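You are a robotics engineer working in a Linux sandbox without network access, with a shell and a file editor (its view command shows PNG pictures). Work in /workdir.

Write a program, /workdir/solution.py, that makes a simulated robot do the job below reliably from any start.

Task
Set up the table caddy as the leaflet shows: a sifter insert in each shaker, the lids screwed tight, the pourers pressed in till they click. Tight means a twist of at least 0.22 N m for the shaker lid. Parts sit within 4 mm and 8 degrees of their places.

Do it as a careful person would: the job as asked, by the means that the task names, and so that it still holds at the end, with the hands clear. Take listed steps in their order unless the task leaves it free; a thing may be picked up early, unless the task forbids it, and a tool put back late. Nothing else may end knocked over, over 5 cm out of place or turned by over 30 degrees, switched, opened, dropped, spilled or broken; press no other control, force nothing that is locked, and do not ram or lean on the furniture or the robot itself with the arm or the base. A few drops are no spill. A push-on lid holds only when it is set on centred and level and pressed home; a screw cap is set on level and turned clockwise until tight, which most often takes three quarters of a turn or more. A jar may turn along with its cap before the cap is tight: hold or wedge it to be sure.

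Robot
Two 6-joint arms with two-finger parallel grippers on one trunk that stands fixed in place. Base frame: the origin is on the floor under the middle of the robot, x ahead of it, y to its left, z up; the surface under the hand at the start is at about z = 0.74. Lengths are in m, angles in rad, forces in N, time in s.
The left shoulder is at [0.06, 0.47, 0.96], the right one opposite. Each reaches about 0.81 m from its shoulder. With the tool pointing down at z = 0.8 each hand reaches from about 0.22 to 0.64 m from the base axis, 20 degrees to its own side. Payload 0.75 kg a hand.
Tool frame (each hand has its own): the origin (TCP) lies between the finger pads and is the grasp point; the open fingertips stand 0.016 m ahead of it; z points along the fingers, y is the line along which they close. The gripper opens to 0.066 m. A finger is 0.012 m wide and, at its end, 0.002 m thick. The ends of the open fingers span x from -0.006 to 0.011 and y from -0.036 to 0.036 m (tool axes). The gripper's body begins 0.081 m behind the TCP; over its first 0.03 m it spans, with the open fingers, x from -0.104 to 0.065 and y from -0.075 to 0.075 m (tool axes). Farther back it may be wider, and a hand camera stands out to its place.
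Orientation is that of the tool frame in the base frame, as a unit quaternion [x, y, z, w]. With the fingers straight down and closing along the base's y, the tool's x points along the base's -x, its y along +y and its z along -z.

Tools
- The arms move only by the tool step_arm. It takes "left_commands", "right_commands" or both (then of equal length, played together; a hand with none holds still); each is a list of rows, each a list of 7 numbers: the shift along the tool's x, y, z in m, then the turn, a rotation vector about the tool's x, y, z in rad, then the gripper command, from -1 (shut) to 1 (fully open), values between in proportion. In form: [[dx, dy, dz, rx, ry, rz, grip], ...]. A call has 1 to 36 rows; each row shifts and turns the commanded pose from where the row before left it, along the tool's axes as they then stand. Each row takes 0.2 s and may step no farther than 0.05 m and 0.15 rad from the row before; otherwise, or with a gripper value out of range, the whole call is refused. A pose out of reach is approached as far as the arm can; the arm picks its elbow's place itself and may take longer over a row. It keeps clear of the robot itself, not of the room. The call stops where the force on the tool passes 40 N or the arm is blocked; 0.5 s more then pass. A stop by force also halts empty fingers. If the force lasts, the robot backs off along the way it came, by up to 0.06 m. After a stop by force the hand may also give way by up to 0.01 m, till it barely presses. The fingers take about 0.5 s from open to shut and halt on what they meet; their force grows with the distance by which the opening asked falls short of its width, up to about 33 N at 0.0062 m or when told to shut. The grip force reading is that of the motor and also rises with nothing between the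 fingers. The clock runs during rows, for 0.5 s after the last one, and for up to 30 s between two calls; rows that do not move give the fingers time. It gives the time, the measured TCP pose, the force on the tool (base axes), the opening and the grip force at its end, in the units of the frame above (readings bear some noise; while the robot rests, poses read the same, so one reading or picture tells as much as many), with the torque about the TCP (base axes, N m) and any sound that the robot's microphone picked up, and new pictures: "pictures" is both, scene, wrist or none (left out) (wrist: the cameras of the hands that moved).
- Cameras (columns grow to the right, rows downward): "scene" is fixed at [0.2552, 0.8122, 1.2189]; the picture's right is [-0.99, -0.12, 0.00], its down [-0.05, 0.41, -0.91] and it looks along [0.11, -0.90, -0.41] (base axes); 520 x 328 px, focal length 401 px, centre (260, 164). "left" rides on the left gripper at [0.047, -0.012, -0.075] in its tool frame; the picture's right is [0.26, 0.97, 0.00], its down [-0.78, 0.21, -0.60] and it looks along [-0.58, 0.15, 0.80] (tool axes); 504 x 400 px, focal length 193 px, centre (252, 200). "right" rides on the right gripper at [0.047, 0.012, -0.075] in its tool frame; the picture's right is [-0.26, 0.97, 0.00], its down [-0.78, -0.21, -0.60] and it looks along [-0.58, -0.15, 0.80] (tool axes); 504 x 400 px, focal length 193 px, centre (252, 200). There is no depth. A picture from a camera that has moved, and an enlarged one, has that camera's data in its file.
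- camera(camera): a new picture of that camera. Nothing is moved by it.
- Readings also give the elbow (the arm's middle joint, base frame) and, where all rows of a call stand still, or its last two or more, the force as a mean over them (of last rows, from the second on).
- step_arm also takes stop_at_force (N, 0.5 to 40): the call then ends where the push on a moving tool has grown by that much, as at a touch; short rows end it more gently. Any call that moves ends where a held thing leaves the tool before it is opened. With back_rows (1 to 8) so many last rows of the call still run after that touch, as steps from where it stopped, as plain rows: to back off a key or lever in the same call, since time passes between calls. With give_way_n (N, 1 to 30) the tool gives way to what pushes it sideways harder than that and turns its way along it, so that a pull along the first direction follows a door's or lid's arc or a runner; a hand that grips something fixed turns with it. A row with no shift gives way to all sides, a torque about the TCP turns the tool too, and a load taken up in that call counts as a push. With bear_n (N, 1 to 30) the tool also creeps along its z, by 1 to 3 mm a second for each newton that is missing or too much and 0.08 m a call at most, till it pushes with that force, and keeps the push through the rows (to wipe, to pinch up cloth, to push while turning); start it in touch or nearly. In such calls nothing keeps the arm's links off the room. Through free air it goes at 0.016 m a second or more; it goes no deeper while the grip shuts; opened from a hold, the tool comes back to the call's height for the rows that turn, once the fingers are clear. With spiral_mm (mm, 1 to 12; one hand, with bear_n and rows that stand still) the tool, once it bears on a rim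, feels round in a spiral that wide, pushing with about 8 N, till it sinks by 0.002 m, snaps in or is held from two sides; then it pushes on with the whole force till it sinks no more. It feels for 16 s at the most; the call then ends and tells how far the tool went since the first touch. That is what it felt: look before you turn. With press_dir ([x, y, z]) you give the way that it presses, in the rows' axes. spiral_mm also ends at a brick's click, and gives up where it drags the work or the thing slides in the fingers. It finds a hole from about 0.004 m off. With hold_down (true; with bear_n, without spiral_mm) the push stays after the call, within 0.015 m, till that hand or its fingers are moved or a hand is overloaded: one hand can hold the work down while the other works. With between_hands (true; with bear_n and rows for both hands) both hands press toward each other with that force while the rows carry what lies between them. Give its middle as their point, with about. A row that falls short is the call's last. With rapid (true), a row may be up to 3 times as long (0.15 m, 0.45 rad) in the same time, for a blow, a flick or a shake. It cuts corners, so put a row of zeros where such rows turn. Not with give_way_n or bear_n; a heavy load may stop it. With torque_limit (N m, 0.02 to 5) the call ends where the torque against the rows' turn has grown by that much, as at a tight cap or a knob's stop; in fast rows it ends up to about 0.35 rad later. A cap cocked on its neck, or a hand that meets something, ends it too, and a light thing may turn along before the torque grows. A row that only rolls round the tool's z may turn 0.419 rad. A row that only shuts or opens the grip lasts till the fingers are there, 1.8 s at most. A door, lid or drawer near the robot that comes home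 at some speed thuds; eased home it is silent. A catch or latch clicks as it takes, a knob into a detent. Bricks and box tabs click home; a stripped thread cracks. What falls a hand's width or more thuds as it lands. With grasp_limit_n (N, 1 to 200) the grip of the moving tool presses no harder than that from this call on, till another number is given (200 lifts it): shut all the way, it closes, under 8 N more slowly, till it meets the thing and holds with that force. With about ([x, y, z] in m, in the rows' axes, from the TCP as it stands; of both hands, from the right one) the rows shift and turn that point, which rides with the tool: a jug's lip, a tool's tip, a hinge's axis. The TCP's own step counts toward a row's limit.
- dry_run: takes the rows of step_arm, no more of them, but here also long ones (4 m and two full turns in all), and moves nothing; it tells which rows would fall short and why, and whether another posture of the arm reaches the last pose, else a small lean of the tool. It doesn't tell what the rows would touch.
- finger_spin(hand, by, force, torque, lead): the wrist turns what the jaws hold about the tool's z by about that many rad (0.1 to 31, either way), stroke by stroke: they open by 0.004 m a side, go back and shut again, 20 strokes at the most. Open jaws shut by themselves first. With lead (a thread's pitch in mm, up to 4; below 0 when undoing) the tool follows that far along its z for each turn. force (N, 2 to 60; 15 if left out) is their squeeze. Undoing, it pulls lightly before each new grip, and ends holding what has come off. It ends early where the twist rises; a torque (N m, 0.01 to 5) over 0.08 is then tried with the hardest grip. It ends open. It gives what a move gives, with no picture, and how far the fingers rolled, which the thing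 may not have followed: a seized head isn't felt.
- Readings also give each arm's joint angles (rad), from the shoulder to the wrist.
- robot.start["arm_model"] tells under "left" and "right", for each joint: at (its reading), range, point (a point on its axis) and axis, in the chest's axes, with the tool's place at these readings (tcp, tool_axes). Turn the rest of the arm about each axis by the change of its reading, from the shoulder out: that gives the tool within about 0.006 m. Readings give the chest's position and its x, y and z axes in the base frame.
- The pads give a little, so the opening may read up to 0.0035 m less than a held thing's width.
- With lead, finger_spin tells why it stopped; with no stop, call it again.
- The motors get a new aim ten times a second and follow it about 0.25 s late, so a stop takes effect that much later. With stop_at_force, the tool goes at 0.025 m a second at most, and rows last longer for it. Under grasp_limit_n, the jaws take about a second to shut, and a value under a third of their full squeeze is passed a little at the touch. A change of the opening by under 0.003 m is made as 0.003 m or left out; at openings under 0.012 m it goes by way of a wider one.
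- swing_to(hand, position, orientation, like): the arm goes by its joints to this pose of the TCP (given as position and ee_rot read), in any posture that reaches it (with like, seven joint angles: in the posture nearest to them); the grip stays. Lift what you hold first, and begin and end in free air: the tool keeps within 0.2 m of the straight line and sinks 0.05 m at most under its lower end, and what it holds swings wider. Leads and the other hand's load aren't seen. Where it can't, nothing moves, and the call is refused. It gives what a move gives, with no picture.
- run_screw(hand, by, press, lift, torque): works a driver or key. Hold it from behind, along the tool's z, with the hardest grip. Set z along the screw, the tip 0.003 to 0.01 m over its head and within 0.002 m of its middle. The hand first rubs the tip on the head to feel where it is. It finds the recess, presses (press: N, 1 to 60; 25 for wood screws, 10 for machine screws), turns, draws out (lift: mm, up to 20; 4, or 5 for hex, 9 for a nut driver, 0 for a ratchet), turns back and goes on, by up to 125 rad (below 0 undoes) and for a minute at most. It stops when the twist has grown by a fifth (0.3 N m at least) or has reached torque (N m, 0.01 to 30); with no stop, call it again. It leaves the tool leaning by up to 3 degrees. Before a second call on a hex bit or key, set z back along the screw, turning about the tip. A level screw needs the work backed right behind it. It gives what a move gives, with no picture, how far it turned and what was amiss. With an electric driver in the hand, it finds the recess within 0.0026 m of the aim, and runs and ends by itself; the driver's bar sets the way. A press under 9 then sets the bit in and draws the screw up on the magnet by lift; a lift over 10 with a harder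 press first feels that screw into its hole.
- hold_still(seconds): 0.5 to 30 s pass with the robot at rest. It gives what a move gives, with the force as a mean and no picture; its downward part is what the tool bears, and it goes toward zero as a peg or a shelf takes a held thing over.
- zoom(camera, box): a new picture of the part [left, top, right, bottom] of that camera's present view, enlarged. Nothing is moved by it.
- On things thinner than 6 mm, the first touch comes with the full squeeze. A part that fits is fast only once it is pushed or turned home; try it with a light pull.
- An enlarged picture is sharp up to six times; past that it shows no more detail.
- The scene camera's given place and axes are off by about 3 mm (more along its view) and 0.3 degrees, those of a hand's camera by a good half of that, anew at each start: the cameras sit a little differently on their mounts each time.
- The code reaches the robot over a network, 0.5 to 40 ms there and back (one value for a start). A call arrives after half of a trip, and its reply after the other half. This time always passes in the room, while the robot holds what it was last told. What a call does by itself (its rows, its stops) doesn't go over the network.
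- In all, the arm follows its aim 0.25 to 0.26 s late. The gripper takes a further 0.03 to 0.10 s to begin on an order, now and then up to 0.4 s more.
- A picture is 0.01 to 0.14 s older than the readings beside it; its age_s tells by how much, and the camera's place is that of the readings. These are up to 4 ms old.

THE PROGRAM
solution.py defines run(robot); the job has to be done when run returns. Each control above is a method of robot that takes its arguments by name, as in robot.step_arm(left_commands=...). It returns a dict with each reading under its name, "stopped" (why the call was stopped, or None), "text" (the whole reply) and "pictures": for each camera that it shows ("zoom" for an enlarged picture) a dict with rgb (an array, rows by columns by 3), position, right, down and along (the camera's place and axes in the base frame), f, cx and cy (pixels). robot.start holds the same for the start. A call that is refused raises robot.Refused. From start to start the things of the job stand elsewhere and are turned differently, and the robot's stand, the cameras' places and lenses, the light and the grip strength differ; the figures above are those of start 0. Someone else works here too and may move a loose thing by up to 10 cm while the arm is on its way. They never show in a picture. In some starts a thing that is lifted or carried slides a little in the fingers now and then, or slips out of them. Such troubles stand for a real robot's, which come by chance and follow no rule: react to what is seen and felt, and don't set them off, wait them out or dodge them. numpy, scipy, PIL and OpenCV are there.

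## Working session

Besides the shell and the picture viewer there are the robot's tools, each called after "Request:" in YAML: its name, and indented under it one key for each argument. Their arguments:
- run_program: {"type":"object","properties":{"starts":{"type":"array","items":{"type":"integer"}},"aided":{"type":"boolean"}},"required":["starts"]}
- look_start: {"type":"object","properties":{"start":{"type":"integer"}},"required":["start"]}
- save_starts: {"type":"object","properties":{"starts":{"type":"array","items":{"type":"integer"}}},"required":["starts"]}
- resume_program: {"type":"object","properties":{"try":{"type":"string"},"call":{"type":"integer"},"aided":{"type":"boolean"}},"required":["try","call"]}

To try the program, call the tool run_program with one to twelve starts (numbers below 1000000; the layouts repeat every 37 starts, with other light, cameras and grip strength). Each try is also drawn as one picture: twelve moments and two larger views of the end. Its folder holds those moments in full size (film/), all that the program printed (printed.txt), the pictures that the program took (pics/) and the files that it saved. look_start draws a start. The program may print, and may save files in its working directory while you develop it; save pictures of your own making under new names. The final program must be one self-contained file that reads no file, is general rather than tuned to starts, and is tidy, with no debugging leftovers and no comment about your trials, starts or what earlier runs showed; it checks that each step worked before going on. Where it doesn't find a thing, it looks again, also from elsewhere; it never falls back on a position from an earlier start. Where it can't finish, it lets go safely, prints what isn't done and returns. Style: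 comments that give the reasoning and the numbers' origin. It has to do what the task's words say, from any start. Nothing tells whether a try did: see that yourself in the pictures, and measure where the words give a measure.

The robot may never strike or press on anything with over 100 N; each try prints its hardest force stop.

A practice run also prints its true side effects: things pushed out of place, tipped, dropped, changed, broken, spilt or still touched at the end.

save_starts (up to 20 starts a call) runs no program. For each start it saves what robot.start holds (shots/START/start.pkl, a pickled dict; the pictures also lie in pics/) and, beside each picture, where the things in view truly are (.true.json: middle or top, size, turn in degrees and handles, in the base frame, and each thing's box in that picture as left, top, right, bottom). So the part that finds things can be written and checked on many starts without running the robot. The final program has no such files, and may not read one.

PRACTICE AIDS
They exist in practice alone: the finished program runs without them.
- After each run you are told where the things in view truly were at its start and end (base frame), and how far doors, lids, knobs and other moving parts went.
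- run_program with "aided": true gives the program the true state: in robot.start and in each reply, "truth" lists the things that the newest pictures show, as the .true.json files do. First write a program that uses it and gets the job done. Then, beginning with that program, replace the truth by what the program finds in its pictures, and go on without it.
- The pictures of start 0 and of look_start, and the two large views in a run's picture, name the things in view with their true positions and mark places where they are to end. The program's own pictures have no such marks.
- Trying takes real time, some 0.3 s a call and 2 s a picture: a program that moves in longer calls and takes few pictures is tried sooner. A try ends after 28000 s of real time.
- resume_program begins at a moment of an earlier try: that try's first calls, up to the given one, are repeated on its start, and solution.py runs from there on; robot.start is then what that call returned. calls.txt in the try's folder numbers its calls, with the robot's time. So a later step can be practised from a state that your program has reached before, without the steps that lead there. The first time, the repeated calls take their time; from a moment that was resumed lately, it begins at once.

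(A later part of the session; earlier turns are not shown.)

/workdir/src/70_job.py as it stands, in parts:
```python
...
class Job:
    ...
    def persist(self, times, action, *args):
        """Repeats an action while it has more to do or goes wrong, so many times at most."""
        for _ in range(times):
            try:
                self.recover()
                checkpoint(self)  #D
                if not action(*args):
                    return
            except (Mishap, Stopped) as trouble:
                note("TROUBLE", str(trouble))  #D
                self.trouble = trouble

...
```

Request:
run_program:
  starts: [111,112,113,114,115,116,117,118,119,120,121,122]

```text
start 111: the program ran to its end; ended at 268 s after 285 calls; force stops 0; side effects: none; picture: runs/039_start111/film.png
truly, at the start (base frame, m): wooden caddy block middle [0.475, -0.07, 0.768], turned -90.0 degrees; chilli flakes shaker middle [0.545, 0.257, 0.793], turned -90.0 degrees; sifter insert middle [0.465, 0.257, 0.76], turned -90.0 degrees; oregano shaker middle [0.545, 0.121, 0.793], turned -90.0 degrees; sifter insert middle [0.481, 0.107, 0.76], turned 2.0 degrees; hard cheese shaker middle [0.369, 0.124, 0.793], turned -110.0 degrees; sifter insert middle [0.309, 0.238, 0.76], turned 98.0 degrees; salt shaker middle [0.469, 0.314, 0.793], turned 168.0 degrees; sifter insert middle [0.604, 0.26, 0.76], turned 99.0 degrees; olive oil cruet middle [0.603, -0.369, 0.815], turned 180.0 degrees; chilli oil cruet middle [0.559, -0.596, 0.762], turned -91.0 degrees; vinegar cruet middle [0.553, -0.289, 0.815], turned 76.0 degrees; toothpick pot middle [0.508, -0.273, 0.787], turned -31.0 degrees; table card middle [0.453, -0.4, 0.808], turned -90.0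 degrees; shaker lid middle [0.296, 0.118, 0.764], turned -103.0 degrees; shaker lid middle [0.276, -0.026, 0.76], turned 131.0 degrees
truly, at the end (base frame, m): wooden caddy block middle [0.473, -0.068, 0.768], turned -90.0 degrees; chilli flakes shaker middle [0.431, 0.036, 0.801], turned 180.0 degrees; sifter insert middle [0.465, 0.257, 0.76], turned -90.0 degrees; oregano shaker middle [0.431, -0.033, 0.801], turned 180.0 degrees; sifter insert middle [0.481, 0.107, 0.76], turned 2.0 degrees; hard cheese shaker middle [0.43, -0.104, 0.801], turned -90.0 degrees; sifter insert middle [0.309, 0.238, 0.76], turned 98.0 degrees; salt shaker middle [0.429, 0.311, 0.793], turned 169.0 degrees; sifter insert middle [0.604, 0.26, 0.76], turned 99.0 degrees; olive oil cruet middle [0.603, -0.369, 0.815], turned 180.0 degrees; chilli oil cruet middle [0.559, -0.596, 0.762], turned -91.0 degrees; vinegar cruet middle [0.553, -0.289, 0.815], turned 76.0 degrees; toothpick pot middle [0.508, -0.273, 0.787], turned -31.0 degrees; table card middle [0.453, -0.4, 0.808], turned -90.0 degrees; shaker lid middle [0.296, 0.118, 0.764], turned -104.0 degrees; shaker lid middle [0.276, -0.026, 0.76], turned 131.0 degrees
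EXC PicklingError("Can't pickle <class '<run_path>.Mishap'>: import of module '<run_path>' failed") [('work', 2387), ('persist', 2373), ('checkpoint', 2425)]
t 268 cpu 26 1 troubles

start 112: the program ran to its end; ended at 713 s after 621 calls; force stops 0; side effects: caddy sifter3 is still touched; picture: runs/039_start112/film.png
truly, at the start (base frame, m): wooden caddy block middle [0.349, -0.021, 0.768], turned -96.0 degrees; chilli flakes shaker middle [0.453, 0.246, 0.793], turned 81.0 degrees; sifter insert middle [0.447, 0.312, 0.76], turned 169.0 degrees; oregano shaker middle [0.545, 0.171, 0.793], turned -90.0 degrees; sifter insert middle [0.465, 0.171, 0.76], turned -90.0 degrees; hard cheese shaker middle [0.545, 0.375, 0.793], turned -90.0 degrees; salt shaker middle [0.522, 0.235, 0.793], turned 172.0 degrees; sifter insert middle [0.315, 0.309, 0.76], turned -60.0 degrees; olive oil cruet middle [0.558, -0.347, 0.815], turned 13.0 degrees; chilli oil cruet middle [0.31, -0.253, 0.815], turned 15.0 degrees; vinegar cruet middle [0.404, -0.443, 0.815], turned 134.0 degrees; toothpick pot middle [0.427, -0.272, 0.789], turned -145.0 degrees; table card middle [0.453, -0.35, 0.808], turned -90.0 degrees; shaker lid middle [0.309, 0.431, 0.759], turned -138.0 degrees; shaker lid middle [0.385, 0.171, 0.764], turned -90.0 degrees; shaker lid middle [0.402, 0.396, 0.764], turned 152.0 degrees
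truly, at the end (base frame, m): wooden caddy block middle [0.349, -0.021, 0.768], turned -96.0 degrees; chilli flakes shaker middle [0.317, 0.087, 0.801], turned -96.0 degrees; sifter insert middle [0.309, 0.017, 0.839], turned -16.0 degrees; oregano shaker middle [0.31, 0.017, 0.801], turned 174.0 degrees; sifter insert middle [0.316, 0.086, 0.84], turned 82.0 degrees; hard cheese shaker middle [0.303, -0.053, 0.8], turned 84.0 degrees; sifter insert middle [0.303, -0.052, 0.839], turned 24.0 degrees; salt shaker middle [0.296, -0.121, 0.799], turned 174.0 degrees; sifter insert middle [0.295, -0.123, 0.869], turned 99.0 degrees; olive oil cruet middle [0.558, -0.347, 0.815], turned 13.0 degrees; chilli oil cruet middle [0.31, -0.253, 0.815], turned 15.0 degrees; vinegar cruet middle [0.404, -0.443, 0.815], turned 134.0 degrees; toothpick pot middle [0.427, -0.272, 0.789], turned -145.0 degrees; table card middle [0.452, -0.35, 0.808], turned -90.0 degrees; shaker lid middle [0.309, 0.432, 0.759], turned -138.0 degrees; shaker lid middle [0.385, 0.171, 0.764], turned -90.0 degrees
Not done: insert of the salt, lid of the chilli flakes, lid of the oregano, lid of the cheese, lid of the salt, toothpicks, card, olive oil, chilli oil, vinegar, pourer of the olive oil, pourer of the chilli oil, pourer of the vinegar.
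t 713 cpu 33 105 troubles

start 113: the program ran to its end; ended at 522 s after 557 calls; force stops 0; side effects: caddy sifter2 is still touched; picture: runs/039_start113/film.png
truly, at the start (base frame, m): wooden caddy block middle [0.45, 0.028, 0.768], turned -5.0 degrees; chilli flakes shaker middle [0.545, 0.307, 0.793], turned -90.0 degrees; sifter insert middle [0.465, 0.307, 0.76], turned -90.0 degrees; oregano shaker middle [0.545, 0.171, 0.793], turned -90.0 degrees; sifter insert middle [0.465, 0.171, 0.76], turned -90.0 degrees; hard cheese shaker middle [0.545, 0.375, 0.793], turned -90.0 degrees; sifter insert middle [0.465, 0.375, 0.76], turned -90.0 degrees; salt shaker middle [0.654, 0.261, 0.762], turned 0.0 degrees; sifter insert middle [0.383, 0.235, 0.76], turned -67.0 degrees; olive oil cruet middle [0.562, -0.187, 0.815], turned 129.0 degrees; chilli oil cruet middle [0.46, -0.443, 0.815], turned -169.0 degrees; vinegar cruet middle [0.286, -0.323, 0.815], turned 33.0 degrees; toothpick pot middle [0.324, -0.403, 0.785], turned -41.0 degrees; table card middle [0.453, -0.35, 0.808], turned -90.0 degrees; shaker lid middle [0.332, 0.319, 0.764], turned 7.0 degrees; shaker lid middle [0.385, 0.171, 0.764], turned -90.0 degrees
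truly, at the end (base frame, m): wooden caddy block middle [0.449, 0.03, 0.768], turned -5.0 degrees; chilli flakes shaker middle [0.341, -0.002, 0.801], turned -97.0 degrees; sifter insert middle [0.341, -0.002, 0.839], turned 115.0 degrees; oregano shaker middle [0.411, -0.009, 0.801], turned -96.0 degrees; sifter insert middle [0.411, -0.009, 0.839], turned -170.0 degrees; hard cheese shaker middle [0.48, -0.016, 0.801], turned -5.0 degrees; sifter insert middle [0.547, -0.02, 0.868], turned 163.0 degrees; salt shaker middle [0.549, -0.021, 0.801], turned 175.0 degrees; sifter insert middle [0.48, -0.015, 0.839], turned 168.0 degrees; olive oil cruet middle [0.562, -0.187, 0.815], turned 129.0 degrees; chilli oil cruet middle [0.46, -0.443, 0.815], turned -169.0 degrees; vinegar cruet middle [0.286, -0.323, 0.815], turned 33.0 degrees; toothpick pot middle [0.324, -0.403, 0.785], turned -41.0 degrees; table card middle [0.452, -0.35, 0.808], turned -90.0 degrees; shaker lid middle [0.332, 0.319, 0.764], turned 7.0 degrees; shaker lid middle [0.385, 0.171, 0.764], turned -90.0 degrees
Not done: insert of the salt, lid of the chilli flakes, lid of the oregano, lid of the cheese, lid of the salt, toothpicks, card, olive oil, chilli oil, vinegar, pourer of the olive oil, pourer of the chilli oil, pourer of the vinegar.
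t 522 cpu 37 105 troubles

start 114: the program ran to its end; ended at 662 s after 642 calls; force stops 0; side effects: none; picture: runs/039_start114/film.png
truly, at the start (base frame, m): wooden caddy block middle [0.558, -0.014, 0.768], turned -89.0 degrees; chilli flakes shaker middle [0.622, 0.314, 0.793], turned -89.0 degrees; sifter insert middle [0.542, 0.313, 0.76], turned -89.0 degrees; oregano shaker middle [0.625, 0.178, 0.793], turned -89.0 degrees; sifter insert middle [0.545, 0.177, 0.76], turned -89.0 degrees; hard cheese shaker middle [0.402, 0.206, 0.793], turned -89.0 degrees; sifter insert middle [0.691, 0.261, 0.754], turned -15.0 degrees; salt shaker middle [0.399, 0.312, 0.793], turned -143.0 degrees; sifter insert middle [0.427, 0.149, 0.76], turned 77.0 degrees; olive oil cruet middle [0.47, -0.55, 0.768], turned -179.0 degrees; chilli oil cruet middle [0.376, -0.256, 0.815], turned 162.0 degrees; vinegar cruet middle [0.799, -0.312, 0.762], turned 2.0 degrees; toothpick pot middle [0.663, -0.399, 0.785], turned -126.0 degrees; table card middle [0.541, -0.344, 0.808], turned -89.0 degrees; shaker lid middle [0.383, 0.073, 0.764], turned -166.0 degrees; shaker lid middle [0.48, 0.241, 0.764], turned -48.0 degrees
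truly, at the end (base frame, m): wooden caddy block middle [0.519, -0.017, 0.768], turned -92.0 degrees; chilli flakes shaker middle [0.481, 0.089, 0.801], turned 179.0 degrees; oregano shaker middle [0.478, 0.019, 0.801], turned 176.0 degrees; sifter insert middle [0.545, 0.177, 0.76], turned -89.0 degrees; hard cheese shaker middle [0.476, -0.051, 0.801], turned -2.0 degrees; sifter insert middle [0.476, -0.052, 0.839], turned 2.0 degrees; salt shaker middle [0.474, -0.121, 0.801], turned 88.0 degrees; sifter insert middle [0.482, 0.088, 0.839], turned 45.0 degrees; olive oil cruet middle [0.47, -0.55, 0.768], turned -179.0 degrees; chilli oil cruet middle [0.376, -0.256, 0.815], turned 162.0 degrees; vinegar cruet middle [0.799, -0.312, 0.762], turned 2.0 degrees; toothpick pot middle [0.663, -0.399, 0.785], turned -126.0 degrees; table card middle [0.54, -0.344, 0.808], turned -89.0 degrees; shaker lid middle [0.478, 0.019, 0.843], turned -93.0 degrees; shaker lid middle [0.48, 0.241, 0.764], turned -48.0 degrees; shaker lid middle [0.475, 0.351, 0.764], turned 175.0 degrees
EXC PicklingError("Can't pickle <class '<run_path>.Mishap'>: import of module '<run_path>' failed") [('work', 2387), ('persist', 2373), ('checkpoint', 2425)]
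t 662 cpu 38 1 troubles

start 115: the program ran to its end; ended at 1077 s after 893 calls; force stops 0; side effects: none; picture: runs/039_start115/film.png
truly, at the start (base frame, m): wooden caddy block middle [0.475, -0.02, 0.768], turned -90.0 degrees; chilli flakes shaker middle [0.545, 0.307, 0.793], turned -90.0 degrees; sifter insert middle [0.487, 0.309, 0.76], turned -3.0 degrees; oregano shaker middle [0.545, 0.171, 0.793], turned -90.0 degrees; sifter insert middle [0.446, 0.203, 0.76], turned 21.0 degrees; hard cheese shaker middle [0.513, 0.389, 0.793], turned -16.0 degrees; sifter insert middle [0.275, 0.289, 0.754], turned 165.0 degrees; salt shaker middle [0.545, 0.239, 0.793], turned -90.0 degrees; sifter insert middle [0.372, 0.353, 0.76], turned 31.0 degrees; olive oil cruet middle [0.537, -0.425, 0.815], turned -24.0 degrees; chilli oil cruet middle [0.697, -0.235, 0.762], turned -76.0 degrees; vinegar cruet middle [0.541, -0.217, 0.815], turned -16.0 degrees; toothpick pot middle [0.417, -0.455, 0.785], turned -107.0 degrees; table card middle [0.453, -0.35, 0.808], turned -90.0 degrees; shaker lid middle [0.313, 0.19, 0.764], turned 150.0 degrees; shaker lid middle [0.385, 0.171, 0.764], turned -90.0 degrees
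truly, at the end (base frame, m): wooden caddy block middle [0.471, -0.017, 0.768], turned -91.0 degrees; chilli flakes shaker middle [0.43, 0.088, 0.801], turned 87.0 degrees; oregano shaker middle [0.43, 0.018, 0.801], turned -93.0 degrees; hard cheese shaker middle [0.429, -0.052, 0.801], turned 177.0 degrees; sifter insert middle [0.275, 0.289, 0.754], turned 165.0 degrees; salt shaker middle [0.428, -0.122, 0.801], turned -179.0 degrees; olive oil cruet middle [0.537, -0.425, 0.815], turned -24.0 degrees; chilli oil cruet middle [0.697, -0.235, 0.762], turned -76.0 degrees; vinegar cruet middle [0.541, -0.217, 0.815], turned -16.0 degrees; toothpick pot middle [0.36, -0.14, 0.769], turned -144.0 degrees; table card middle [0.451, -0.35, 0.808], turned -90.0 degrees; shaker lid middle [0.43, 0.088, 0.839], turned -137.0 degrees; shaker lid middle [0.43, 0.018, 0.839], turned -75.0 degrees; shaker lid middle [0.287, 0.395, 0.764], turned 42.0 degrees; shaker lid middle [0.429, -0.052, 0.839], turned 166.0 degrees; pourer middle [0.375, -0.23, 0.791], turned -90.0 degrees
EXC PicklingError("Can't pickle <class '<run_path>.Mishap'>: import of module '<run_path>' failed") [('work', 2387), ('persist', 2373), ('checkpoint', 2425)]
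t 1077 cpu 37 2 troubles

start 116: the program ran to its end; ended at 462 s after 426 calls; force stops 0; side effects: none; picture: runs/039_start116/film.png
truly, at the start (base frame, m): wooden caddy block middle [0.475, -0.12, 0.768], turned -90.0 degrees; chilli flakes shaker middle [0.545, 0.207, 0.793], turned -90.0 degrees; sifter insert middle [0.397, 0.196, 0.76], turned -77.0 degrees; oregano shaker middle [0.533, 0.068, 0.793], turned 95.0 degrees; sifter insert middle [0.465, 0.071, 0.76], turned -90.0 degrees; hard cheese shaker middle [0.545, 0.275, 0.793], turned -90.0 degrees; sifter insert middle [0.363, 0.272, 0.76], turned 127.0 degrees; salt shaker middle [0.57, 0.141, 0.793], turned 177.0 degrees; sifter insert middle [0.465, 0.139, 0.76], turned -90.0 degrees; olive oil cruet middle [0.298, -0.383, 0.815], turned -46.0 degrees; chilli oil cruet middle [0.589, -0.546, 0.815], turned 162.0 degrees; vinegar cruet middle [0.288, -0.504, 0.815], turned 82.0 degrees; toothpick pot middle [0.321, -0.304, 0.785], turned -113.0 degrees; table card middle [0.453, -0.45, 0.808], turned -90.0 degrees; shaker lid middle [0.32, 0.023, 0.764], turned -127.0 degrees; shaker lid middle [0.277, -0.063, 0.761], turned 166.0 degrees
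truly, at the end (base frame, m): wooden caddy block middle [0.474, -0.118, 0.768], turned -90.0 degrees; chilli flakes shaker middle [0.433, -0.014, 0.801], turned -90.0 degrees; oregano shaker middle [0.432, -0.083, 0.801], turned 0.0 degrees; sifter insert middle [0.432, -0.013, 0.839], turned -32.0 degrees; hard cheese shaker middle [0.432, -0.153, 0.801], turned -178.0 degrees; sifter insert middle [0.363, 0.272, 0.76], turned 127.0 degrees; salt shaker middle [0.431, -0.223, 0.801], turned -90.0 degrees; sifter insert middle [0.375, 0.063, 0.76], turned 150.0 degrees; olive oil cruet middle [0.298, -0.383, 0.815], turned -46.0 degrees; chilli oil cruet middle [0.589, -0.546, 0.815], turned 162.0 degrees; vinegar cruet middle [0.288, -0.504, 0.815], turned 82.0 degrees; toothpick pot middle [0.321, -0.304, 0.785], turned -113.0 degrees; table card middle [0.452, -0.45, 0.808], turned -90.0 degrees; shaker lid middle [0.32, 0.023, 0.764], turned -127.0 degrees; shaker lid middle [0.277, -0.063, 0.76], turned 167.0 degrees; shaker lid middle [0.286, 0.246, 0.764], turned 72.0 degrees
EXC PicklingError("Can't pickle <class '<run_path>.Mishap'>: import of module '<run_path>' failed") [('work', 2387), ('persist', 2373), ('checkpoint', 2425)]
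t 462 cpu 28 1 troubles

start 117: the program ran to its end; ended at 1178 s after 923 calls; force stops 0; side effects: none; picture: runs/039_start117/film.png
truly, at the start (base frame, m): wooden caddy block middle [0.497, -0.025, 0.768], turned 92.0 degrees; chilli flakes shaker middle [0.545, 0.307, 0.793], turned -90.0 degrees; sifter insert middle [0.465, 0.307, 0.76], turned -90.0 degrees; oregano shaker middle [0.545, 0.171, 0.793], turned -90.0 degrees; sifter insert middle [0.465, 0.171, 0.76], turned -90.0 degrees; hard cheese shaker middle [0.671, 0.304, 0.768], turned 93.0 degrees; sifter insert middle [0.4, 0.378, 0.76], turned 97.0 degrees; salt shaker middle [0.459, 0.234, 0.793], turned -75.0 degrees; sifter insert middle [0.546, 0.382, 0.76], turned 75.0 degrees; olive oil cruet middle [0.297, -0.323, 0.815], turned -170.0 degrees; chilli oil cruet middle [0.421, -0.432, 0.815], turned 89.0 degrees; vinegar cruet middle [0.536, -0.412, 0.815], turned 44.0 degrees; toothpick pot middle [0.525, -0.339, 0.785], turned -59.0 degrees; table card middle [0.453, -0.35, 0.808], turned -90.0 degrees; shaker lid middle [0.328, 0.276, 0.764], turned 159.0 degrees; shaker lid middle [0.308, 0.086, 0.764], turned 76.0 degrees
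truly, at the end (base frame, m): wooden caddy block middle [0.495, -0.025, 0.768], turned 91.0 degrees; chilli flakes shaker middle [0.539, -0.13, 0.801], turned 179.0 degrees; oregano shaker middle [0.537, -0.06, 0.801], turned -91.0 degrees; hard cheese shaker middle [0.536, 0.01, 0.801], turned 89.0 degrees; salt shaker middle [0.535, 0.08, 0.801], turned -91.0 degrees; chilli oil cruet middle [0.421, -0.432, 0.815], turned 89.0 degrees; toothpick pot middle [0.473, 0.08, 0.793], turned 77.0 degrees; table card middle [0.453, 0.02, 0.808], turned 46.0 degrees; shaker lid middle [0.536, 0.01, 0.839], turned -18.0 degrees; shaker lid middle [0.539, -0.13, 0.839], turned 7.0 degrees; shaker lid middle [0.537, -0.06, 0.839], turned -44.0 degrees; shaker lid middle [0.535, 0.08, 0.839], turned -164.0 degrees; pourer middle [0.375, -0.23, 0.791], turned -90.0 degrees; pourer middle [0.375, -0.3, 0.791], turned -90.0 degrees; pourer middle [0.375, -0.37, 0.791], turned -90.0 degrees; yellow prep board middle [0.445, -0.02, 0.747], turned -90.0 degrees
EXC PicklingError("Can't pickle <class '<run_path>.Mishap'>: import of module '<run_path>' failed") [('work', 2387), ('persist', 2373), ('checkpoint', 2425)]
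t 1178 cpu 43 1 troubles

start 118: the program ran to its end; ended at 321 s after 310 calls; force stops 0; side effects: none; picture: runs/039_start118/film.png
truly, at the start (base frame, m): wooden caddy block middle [0.5, -0.013, 0.767], turned 2.0 degrees; chilli flakes shaker middle [0.63, 0.283, 0.793], turned -170.0 degrees; sifter insert middle [0.565, 0.307, 0.76], turned -90.0 degrees; oregano shaker middle [0.645, 0.171, 0.793], turned -90.0 degrees; sifter insert middle [0.57, 0.155, 0.76], turned 108.0 degrees; hard cheese shaker middle [0.626, 0.395, 0.793], turned 73.0 degrees; sifter insert middle [0.565, 0.375, 0.76], turned -90.0 degrees; salt shaker middle [0.755, 0.261, 0.762], turned -177.0 degrees; sifter insert middle [0.492, 0.266, 0.76], turned -61.0 degrees; olive oil cruet middle [0.491, -0.453, 0.815], turned -120.0 degrees; chilli oil cruet middle [0.695, -0.546, 0.768], turned 179.0 degrees; vinegar cruet middle [0.688, -0.301, 0.815], turned 109.0 degrees; toothpick pot middle [0.491, -0.182, 0.785], turned -159.0 degrees; table card middle [0.553, -0.35, 0.808], turned -90.0 degrees; shaker lid middle [0.492, 0.351, 0.764], turned -91.0 degrees; shaker lid middle [0.392, 0.123, 0.764], turned 172.0 degrees
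truly, at the end (base frame, m): wooden caddy block middle [0.498, -0.01, 0.767], turned 0.0 degrees; chilli flakes shaker middle [0.393, -0.053, 0.799], turned 91.0 degrees; sifter insert middle [0.565, 0.307, 0.76], turned -90.0 degrees; oregano shaker middle [0.463, -0.052, 0.8], turned -91.0 degrees; sifter insert middle [0.57, 0.155, 0.76], turned 108.0 degrees; hard cheese shaker middle [0.532, -0.051, 0.8], turned 90.0 degrees; sifter insert middle [0.565, 0.375, 0.76], turned -90.0 degrees; salt shaker middle [0.759, 0.266, 0.762], turned 177.0 degrees; sifter insert middle [0.492, 0.266, 0.76], turned -61.0 degrees; olive oil cruet middle [0.491, -0.453, 0.815], turned -120.0 degrees; chilli oil cruet middle [0.695, -0.546, 0.768], turned 179.0 degrees; vinegar cruet middle [0.688, -0.301, 0.815], turned 109.0 degrees; toothpick pot middle [0.491, -0.182, 0.785], turned -159.0 degrees; table card middle [0.553, -0.35, 0.808], turned -90.0 degrees; shaker lid middle [0.492, 0.351, 0.764], turned -91.0 degrees; shaker lid middle [0.392, 0.123, 0.764], turned 172.0 degrees
EXC PicklingError("Can't pickle <class '<run_path>.Mishap'>: import of module '<run_path>' failed") [('work', 2387), ('persist', 2373), ('checkpoint', 2425)]
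t 321 cpu 28 1 troubles

start 119: the program ran to its end; ended at 403 s after 381 calls; force stops 0; side effects: none; picture: runs/039_start119/film.png
truly, at the start (base frame, m): wooden caddy block middle [0.482, -0.083, 0.768], turned 13.0 degrees; chilli flakes shaker middle [0.595, 0.307, 0.793], turned -90.0 degrees; sifter insert middle [0.515, 0.307, 0.76], turned -90.0 degrees; oregano shaker middle [0.595, 0.171, 0.793], turned -90.0 degrees; sifter insert middle [0.451, 0.196, 0.76], turned -166.0 degrees; hard cheese shaker middle [0.445, 0.264, 0.793], turned -55.0 degrees; sifter insert middle [0.515, 0.375, 0.76], turned -90.0 degrees; salt shaker middle [0.725, 0.394, 0.762], turned 3.0 degrees; sifter insert middle [0.538, 0.233, 0.76], turned -152.0 degrees; olive oil cruet middle [0.542, -0.454, 0.815], turned 68.0 degrees; chilli oil cruet middle [0.444, -0.543, 0.768], turned -180.0 degrees; vinegar cruet middle [0.351, -0.304, 0.815], turned -126.0 degrees; toothpick pot middle [0.626, -0.513, 0.755], turned 0.0 degrees; table card middle [0.503, -0.35, 0.808], turned -90.0 degrees; shaker lid middle [0.36, 0.259, 0.764], turned -141.0 degrees; shaker lid middle [0.354, 0.162, 0.764], turned 79.0 degrees
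truly, at the end (base frame, m): wooden caddy block middle [0.481, -0.083, 0.768], turned 12.0 degrees; chilli flakes shaker middle [0.386, -0.146, 0.801], turned -77.0 degrees; sifter insert middle [0.515, 0.307, 0.76], turned -90.0 degrees; oregano shaker middle [0.456, -0.131, 0.801], turned 102.0 degrees; sifter insert middle [0.451, 0.196, 0.76], turned -166.0 degrees; hard cheese shaker middle [0.523, -0.117, 0.801], turned 102.0 degrees; sifter insert middle [0.515, 0.375, 0.76], turned -90.0 degrees; salt shaker middle [0.473, 0.066, 0.793], turned 90.0 degrees; sifter insert middle [0.538, 0.233, 0.76], turned -152.0 degrees; olive oil cruet middle [0.542, -0.454, 0.815], turned 68.0 degrees; chilli oil cruet middle [0.444, -0.543, 0.768], turned -180.0 degrees; vinegar cruet middle [0.351, -0.304, 0.815], turned -126.0 degrees; toothpick pot middle [0.626, -0.513, 0.755], turned 0.0 degrees; table card middle [0.503, -0.35, 0.808], turned -90.0 degrees; shaker lid middle [0.36, 0.259, 0.764], turned -141.0 degrees; shaker lid middle [0.354, 0.162, 0.764], turned 79.0 degrees
EXC PicklingError("Can't pickle <class '<run_path>.Mishap'>: import of module '<run_path>' failed") [('work', 2387), ('persist', 2373), ('checkpoint', 2425)]
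t 403 cpu 42 1 troubles

start 120: the program ran to its end; ended at 1376 s after 1033 calls; force stops 0; side effects: none; picture: runs/039_start120/film.png
truly, at the start (base frame, m): wooden caddy block middle [0.475, -0.07, 0.768], turned -90.0 degrees; chilli flakes shaker middle [0.545, 0.257, 0.793], turned -90.0 degrees; sifter insert middle [0.444, 0.262, 0.76], turned 12.0 degrees; oregano shaker middle [0.533, 0.165, 0.793], turned 60.0 degrees; sifter insert middle [0.465, 0.121, 0.76], turned -90.0 degrees; hard cheese shaker middle [0.484, 0.326, 0.793], turned 159.0 degrees; sifter insert middle [0.614, 0.186, 0.754], turned 13.0 degrees; salt shaker middle [0.667, 0.247, 0.762], turned 72.0 degrees; sifter insert middle [0.316, 0.245, 0.76], turned -117.0 degrees; olive oil cruet middle [0.332, -0.486, 0.815], turned -167.0 degrees; chilli oil cruet middle [0.693, -0.369, 0.762], turned -6.0 degrees; vinegar cruet middle [0.29, -0.174, 0.815], turned -27.0 degrees; toothpick pot middle [0.292, -0.419, 0.785], turned -19.0 degrees; table card middle [0.453, -0.4, 0.808], turned -90.0 degrees; shaker lid middle [0.317, 0.346, 0.764], turned -46.0 degrees; shaker lid middle [0.386, 0.194, 0.764], turned -52.0 degrees
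truly, at the end (base frame, m): wooden caddy block middle [0.473, -0.068, 0.768], turned -90.0 degrees; chilli flakes shaker middle [0.432, 0.038, 0.801], turned 177.0 degrees; oregano shaker middle [0.431, -0.032, 0.801], turned -2.0 degrees; hard cheese shaker middle [0.431, -0.102, 0.801], turned -3.0 degrees; sifter insert middle [0.43, -0.173, 0.839], turned -11.0 degrees; salt shaker middle [0.431, -0.172, 0.801], turned 177.0 degrees; sifter insert middle [0.431, -0.103, 0.839], turned -31.0 degrees; olive oil cruet middle [0.504, 0.038, 0.823], turned 0.0 degrees; chilli oil cruet middle [0.346, 0.005, 0.815], turned -84.0 degrees; vinegar cruet middle [0.503, -0.103, 0.823], turned -180.0 degrees; table card middle [0.536, -0.174, 0.812], turned -90.0 degrees; shaker lid middle [0.431, -0.172, 0.839], turned 18.0 degrees; shaker lid middle [0.432, 0.038, 0.839], turned -154.0 degrees; shaker lid middle [0.431, -0.032, 0.839], turned -6.0 degrees; shaker lid middle [0.431, -0.102, 0.839], turned 108.0 degrees; yellow prep board middle [0.445, -0.07, 0.747], turned -90.0 degrees
EXC PicklingError("Can't pickle <class '<run_path>.Stopped'>: import of module '<run_path>' failed") [('work', 2387), ('persist', 2373), ('checkpoint', 2425)]
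t 1376 cpu 49 2 troubles

start 121: the program ran to its end; ended at 401 s after 389 calls; force stops 0; side effects: none; picture: runs/039_start121/film.png
truly, at the start (base frame, m): wooden caddy block middle [0.525, -0.07, 0.768], turned -90.0 degrees; chilli flakes shaker middle [0.595, 0.257, 0.793], turned -90.0 degrees; sifter insert middle [0.515, 0.257, 0.76], turned -90.0 degrees; oregano shaker middle [0.595, 0.121, 0.793], turned -90.0 degrees; sifter insert middle [0.488, 0.14, 0.76], turned 53.0 degrees; hard cheese shaker middle [0.595, 0.325, 0.793], turned -90.0 degrees; sifter insert middle [0.505, 0.343, 0.76], turned -65.0 degrees; salt shaker middle [0.615, 0.196, 0.793], turned -90.0 degrees; sifter insert middle [0.356, 0.309, 0.76], turned -65.0 degrees; olive oil cruet middle [0.358, -0.312, 0.815], turned -113.0 degrees; chilli oil cruet middle [0.497, -0.491, 0.815], turned 112.0 degrees; vinegar cruet middle [0.637, -0.355, 0.815], turned -85.0 degrees; toothpick pot middle [0.559, -0.308, 0.785], turned 103.0 degrees; table card middle [0.503, -0.4, 0.808], turned -90.0 degrees; shaker lid middle [0.431, 0.223, 0.764], turned 137.0 degrees; shaker lid middle [0.399, 0.151, 0.764], turned 103.0 degrees
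truly, at the end (base frame, m): wooden caddy block middle [0.523, -0.068, 0.768], turned -90.0 degrees; chilli flakes shaker middle [0.481, 0.037, 0.801], turned -89.0 degrees; sifter insert middle [0.515, 0.257, 0.76], turned -90.0 degrees; oregano shaker middle [0.481, -0.032, 0.801], turned 180.0 degrees; sifter insert middle [0.482, 0.036, 0.839], turned 107.0 degrees; hard cheese shaker middle [0.481, -0.103, 0.801], turned -178.0 degrees; sifter insert middle [0.505, 0.343, 0.76], turned -65.0 degrees; salt shaker middle [0.48, -0.173, 0.801], turned 1.0 degrees; sifter insert middle [0.481, -0.033, 0.839], turned 142.0 degrees; olive oil cruet middle [0.358, -0.312, 0.815], turned -113.0 degrees; chilli oil cruet middle [0.497, -0.491, 0.815], turned 111.0 degrees; vinegar cruet middle [0.637, -0.355, 0.815], turned -85.0 degrees; toothpick pot middle [0.559, -0.308, 0.785], turned 103.0 degrees; table card middle [0.502, -0.4, 0.808], turned -90.0 degrees; shaker lid middle [0.431, 0.223, 0.764], turned 137.0 degrees; shaker lid middle [0.399, 0.151, 0.764], turned 103.0 degrees
EXC PicklingError("Can't pickle <class '<run_path>.Mishap'>: import of module '<run_path>' failed") [('work', 2387), ('persist', 2373), ('checkpoint', 2425)]
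t 401 cpu 27 1 troubles

start 122: the program ran to its end; ended at 329 s after 342 calls; force stops 0; side effects: none; picture: runs/039_start122/film.png
truly, at the start (base frame, m): wooden caddy block middle [0.42, -0.072, 0.768], turned -160.0 degrees; chilli flakes shaker middle [0.545, 0.257, 0.793], turned -90.0 degrees; sifter insert middle [0.433, 0.265, 0.76], turned -131.0 degrees; oregano shaker middle [0.545, 0.121, 0.793], turned -90.0 degrees; sifter insert middle [0.457, 0.155, 0.76], turned 117.0 degrees; hard cheese shaker middle [0.577, 0.333, 0.793], turned 112.0 degrees; sifter insert middle [0.289, 0.145, 0.76], turned -63.0 degrees; salt shaker middle [0.545, 0.189, 0.793], turned -90.0 degrees; sifter insert middle [0.277, 0.32, 0.754], turned 18.0 degrees; olive oil cruet middle [0.534, -0.489, 0.815], turned 113.0 degrees; chilli oil cruet middle [0.523, -0.371, 0.815], turned 0.0 degrees; vinegar cruet middle [0.601, -0.383, 0.815], turned 132.0 degrees; toothpick pot middle [0.459, -0.56, 0.755], turned 11.0 degrees; table card middle [0.453, -0.4, 0.808], turned -90.0 degrees; shaker lid middle [0.429, 0.34, 0.764], turned 164.0 degrees; shaker lid middle [0.318, 0.223, 0.764], turned -32.0 degrees
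truly, at the end (base frame, m): wooden caddy block middle [0.418, -0.07, 0.768], turned -160.0 degrees; chilli flakes shaker middle [0.503, 0.005, 0.801], turned -70.0 degrees; sifter insert middle [0.433, 0.265, 0.76], turned -131.0 degrees; oregano shaker middle [0.436, -0.019, 0.801], turned -70.0 degrees; sifter insert middle [0.356, 0.072, 0.76], turned 36.0 degrees; hard cheese shaker middle [0.371, -0.042, 0.8], turned 21.0 degrees; sifter insert middle [0.289, 0.145, 0.76], turned -63.0 degrees; salt shaker middle [0.305, -0.066, 0.8], turned 110.0 degrees; sifter insert middle [0.276, 0.32, 0.754], turned 16.0 degrees; olive oil cruet middle [0.534, -0.489, 0.815], turned 113.0 degrees; chilli oil cruet middle [0.523, -0.371, 0.815], turned 0.0 degrees; vinegar cruet middle [0.601, -0.383, 0.815], turned 132.0 degrees; toothpick pot middle [0.459, -0.56, 0.755], turned 11.0 degrees; table card middle [0.452, -0.4, 0.808], turned -90.0 degrees; shaker lid middle [0.429, 0.34, 0.764], turned 164.0 degrees; shaker lid middle [0.318, 0.223, 0.764], turned -32.0 degrees
EXC PicklingError("Can't pickle <class '<run_path>.Mishap'>: import of module '<run_path>' failed") [('work', 2387), ('persist', 2373), ('checkpoint', 2425)]
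t 329 cpu 29 1 troubles
```

```bash
cd /workdir && sed -i 's/self.trouble = trouble/self.trouble = str(trouble)/' src/70_job.py && for s in 111 114 115 116 117; do echo "== $s"; grep -v 'ck cpu\| way ' runs/039_start$s/log.txt | grep -B7 -m2 TROUBLE | cut -c1-150; done
```

```text
== 111
251 226  up [-0.5 0.5 -4.7]
252 227  in [-0.3 -0.6 -12.3] [-8.0, -5.5, 1.8]
253 228  in [-0.1 -0.2 -19.8] [1.1, 1.0, 5.3]
259 234 caddy 0.8489 [-0.4 -0.1 0.7 0.0 0.1 -0.3]
261 235 SEATED cheese cheese 0.8145 [0.2 1.9 -2.1 -0.4 -0.2 0.3]
261 235 LEG salt left 4.08 0.045 0.044 0.3 [0.478 0.312 0.795] None [0.344 0.025 0.754]
265 243 confirm salt 0.09761 [2.2 -2.8 -0.3 -0.0 -0.0 -2.6]
265 243 TROUBLE the salt has moved
== 114
619 625  in [0.1 -0.2 -11.1] [13.8, -15.4, 0.7]
625 630 caddy 0.7719 [0.5 -0.2 1.1 0.1 0.2 -0.2]
627 631 SEATED lid oregano 0.7154 [-0.5 0.1 -0.7 1.8 1.3 -0.0]
627 631 twist left 2.094 -0.8253
630 635 caddy 0.7843 [-0.5 -0.6 1.0 0.3 -0.0 0.1]
634 646  stroke 2.091 2.091 False False 0.0439 5.844 [2.3 3.5 -1.9 -0.2 -0.1 -0.0] 0.21
638 658  stroke 2.087 4.178 False False 0.0436 7.859 [2.4 3.9 -4.3 0.0 -0.4 0.0] 0.18
638 658 TROUBLE the lid drags the hand aside
== 115
840 1012 LEG toothpicks right 0.3302 0.03 0.035 -0 [0.420 -0.456 0.787] toothpicks [0.493 -0.123 0.762]
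845 1019 confirm toothpicks 0.2978 [2.4 -0.6 -1.0 -0.0 -0.0 -0.0]
848 1021 confirm toothpicks 0.3865 [-1.8 0.7 -0.0 -0.0 -0.0 -0.0]
850 1023 at [-0.6 0.2 -0.2 -0.0 -0.0 -0.2]
852 1025 grip 0.0286 0.03 [-0.9 0.2 -0.6 -0.0 -0.0 -0.3]
858 1033 held 0.3146 [-1.1 0.1 -2.5 -0.1 -0.3 0.0] 0.0286
858 1033 held wide 0.5144 [-25.3 -0.5 5.7 -0.0 -24.9 -0.1]
858 1033 TROUBLE the toothpicks has slid in the fingers
863 1041 held 0.3922 [0.8 -1.2 -1.5 0.1 -0.7 0.1] 0.0286
863 1041 held wide 0.4722 [0.8 -1.2 -1.5 0.1 -0.7 0.1]
865 1043 down [0.3 -0.5 -1.7 0.0 -0.1 0.2]
871 1048 confirm toothpicks 0.2225 [6.2 9.8 -0.0 -0.0 0.0 0.0]
871 1048 TROUBLE the toothpicks has moved
== 116
400 434  wiggle [-0.1 -3.7 0.8]
404 438 held 0.6887 [0.9 -0.1 -1.5 0.1 -0.2 -0.1] 0.0351
406 439 caddy 0.6675 [0.2 -0.2 -0.5 0.4 -0.0 -0.2]
408 442  dip [-0.9 -1.4 1.9 -0.4 0.0 0.3]
410 444  up [0.6 -1.6 2.4]
411 445  in [1.8 -2.6 3.2] [-9.4, 13.4, 7.9]
412 448  wiggle [2.6 -3.2 3.0]
412 448 TROUBLE the insert does not go in
== 117
896 1148  dip [2.6 0.5 5.2 0.5 0.1 -0.5]
897 1148  sweep [1.8 1.4 5.0 0.1 0.2 -0.1]
898 1150  sweep [4.0 1.5 5.0 0.4 -0.4 -0.5]
899 1151  sweep [0.9 1.8 5.3 0.3 0.0 -0.3]
900 1153  sweep [4.4 1.9 5.2 0.6 -0.6 -0.3]
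902 1157  up [1.3 2.5 3.0]
903 1158  in [3.8 3.2 2.8] [-11.6, -14.9, 10.7]
903 1158 TROUBLE the card does not go in
```

```bash
cd /workdir && for s in 118 119 120 121 122; do echo "== $s"; grep -v 'ck cpu\| way ' runs/039_start$s/log.txt | grep -B5 -m2 TROUBLE | cut -c1-150; done; for s in 112 113; do echo "== $s"; grep -v 'ck cpu\| way ' runs/039_start$s/log.txt | grep -B22 -m1 TROUBLE | cut -c1-150; grep TROUBLE runs/039_start$s/log.txt | cut -d' ' -f3- | uniq -c; done
```

```text
== 118
295 300 LEG salt left 10.38 0.038 0.071 -0.75 [0.747 0.262 0.764] None [0.433 -0.148 0.754]
299 311 confirm salt 0.3206 [-3.8 -0.1 -1.0 0.0 0.0 -2.8]
302 313 confirm salt 0.3347 [-2.1 0.9 0.8 0.0 0.0 1.6]
304 315 at [1.1 -0.2 3.4 -0.0 -0.3 -0.3]
306 317 grip 0 0.038 [2.3 3.0 1.8 0.1 -0.3 0.3]
306 317 TROUBLE the fingers missed the salt
== 119
347 359 held 0.6628 [4.8 -1.3 -5.1 0.0 5.4 -0.0] 0.0442
349 361 down [2.5 0.2 0.8 0.0 0.2 0.8]
355 366 confirm salt 0.7129 [0.8 -5.7 -0.1 0.0 0.0 -1.1]
355 366 LEG salt right 0.1725 0.045 0.044 0.45 [0.404 0.050 0.793] salt [0.590 -0.102 0.762]
359 376 confirm salt 0.004941 [1.4 1.1 0.1 -0.0 0.0 0.2]
359 376 TROUBLE the salt has moved
== 120
1012 1350 held 0.2849 [-25.5 0.4 11.2 -0.5 -12.0 -0.5] 0.0229
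1012 1350 held wide 0.6203 [-52.6 2.6 29.3 -1.4 -29.2 0.8]
1014 1351 caddy 0.5686 [-0.6 -0.6 1.6 0.2 0.7 -0.2]
1016 1355  dip [-0.1 1.3 1.1 0.2 0.1 0.0]
1018 1358  up [2.8 3.9 5.4]
1018 1358 TROUBLE out of reach
1019 1359 TROUBLE out of reach
== 121
377 389  wiggle [1.2 -1.9 -3.3]
383 394 caddy 0.7718 [0.6 0.7 2.0 0.1 0.5 -0.1]
385 395 SEATED insert oregano 0.6899 [-0.5 1.0 0.5 -0.4 -0.6 -0.0]
385 395 LEG insert left 2.452 0.036 0.01309 0.75 [0.517 0.257 0.762] cheese [0.483 -0.102 0.833]
389 401 confirm insert 0.6492 [-0.4 0.0 -1.7 0.0 0.0 -0.0]
389 401 TROUBLE the insert needs another grasp
== 122
323 309  up [1.5 -6.4 13.7]
324 310  in [0.7 -4.4 11.5] [-8.9, 13.9, 16.2]
325 313  wiggle [-0.3 -6.7 10.9]
329 316 held 0.06723 [-7.4 -0.8 -2.7 -0.4 5.0 0.2] 0.0348
329 316 held wide 0.466 [23.1 -0.3 9.8 0.0 -8.8 0.1]
329 316 TROUBLE the insert has slid in the fingers
== 112
477 573 AGAIN 0.8953 [-0.6 -0.1 0.4 1.0 0.3 -0.0]
477 573 LEG insert left 0.359 0.036 0.01239 0.6 [0.314 0.308 0.763] salt [0.295 -0.123 0.833]
481 587 confirm insert 0.7292 [-0.2 -0.4 -0.9 0.0 0.0 -0.0]
484 589 confirm insert 0.7605 [-0.0 0.5 -0.4 0.0 0.0 -0.0]
486 591 at [0.7 -0.4 0.6 0.0 0.0 -0.1]
488 594 grip 0.0347 0.036 [0.4 0.1 0.1 0.0 0.0 -0.2]
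493 604 held 0.4307 [-0.6 -0.5 -2.7 -0.0 10.3 0.0] 0.0347
493 604 held wide 0.5107 [-0.6 -0.5 -2.7 -0.0 10.3 0.0]
495 606 caddy 0.5919 [-1.5 -1.3 -1.9 -0.2 -0.7 -1.0]
497 608  dip [0.6 -0.6 3.0 -0.5 0.2 0.1]
499 611  up [1.3 -2.6 3.2]
500 612  in [-1.4 -4.4 3.6] [-7.0, 14.5, 12.0]
501 614  wiggle [-1.7 -5.4 3.7]
505 618 held 0.4496 [0.5 -0.2 -1.4 -0.1 0.7 0.1] 0.0347
505 618 held wide 0.5296 [0.5 -0.2 -1.4 -0.1 0.7 0.1]
507 619 caddy 0.3959 [-0.9 0.9 -0.9 0.2 -0.4 0.2]
507 619 caddy wide 0.4959 [-0.9 0.9 -0.9 0.2 -0.4 0.2]
509 622  dip [0.3 0.1 2.3 -0.1 0.4 0.4]
511 624  up [0.8 -2.8 3.0]
512 625  in [-0.6 -3.7 3.2] [-7.6, 12.9, 10.8]
513 628  wiggle [-0.4 -5.2 3.5]
517 631 held 0.5856 [-3.5 -0.2 0.2 0.2 8.9 -0.2] 0.0347
517 631 TROUBLE the insert has slid in the fingers
      1 TROUBLE the insert has slid in the fingers
    104 TROUBLE there is no room to set the insert down
== 113
415 400 grip 0.0347 0.036 [0.2 0.8 -0.4 -0.0 0.1 -0.1]
420 407 held 0.4264 [-6.2 0.4 -2.1 0.0 6.8 -0.0] 0.0347
420 407 held wide 0.5064 [-6.2 0.4 -2.1 0.0 6.8 -0.0]
422 408 caddy 0.6024 [0.4 -0.7 0.5 0.4 -0.3 0.8]
424 411  dip [0.0 -0.1 5.1 -0.7 -0.4 0.3]
426 414  up [1.0 -1.2 4.2]
427 415  in [2.0 -2.0 4.5] [-13.6, 12.3, 9.8]
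428 417  wiggle [2.5 -1.8 4.2]
432 421 held 0.4267 [1.6 0.5 1.0 -0.2 9.6 0.2] 0.0347
432 421 held wide 0.5067 [1.6 0.5 1.0 -0.2 9.6 0.2]
434 422 caddy 0.6305 [-0.3 -0.3 0.9 0.1 -0.1 0.4]
436 424  dip [0.2 1.3 5.7 1.2 0.7 0.2]
438 427  up [0.9 0.8 3.4]
439 428  in [1.9 -1.6 2.7] [-9.8, 7.9, 8.4]
440 430  wiggle [2.1 -1.5 2.8]
444 434 held 0.1158 [-4.8 -0.1 -8.9 0.1 7.9 -0.1] 0.0347
444 434 held wide 0.348 [-8.4 -0.3 -10.5 0.0 8.1 -0.0]
446 435 caddy 0.6251 [-0.3 -0.4 1.6 0.0 0.0 -0.2]
448 437  dip [-0.0 0.2 5.0 1.3 0.4 -0.0]
450 440  up [0.4 1.5 3.0]
451 441  in [1.1 -1.8 2.2] [-8.6, 6.2, 8.2]
452 443  wiggle [1.3 -0.9 2.1]
452 443 TROUBLE the insert does not go in
      1 TROUBLE the insert does not go in
    104 TROUBLE there is no room to set the insert down
```

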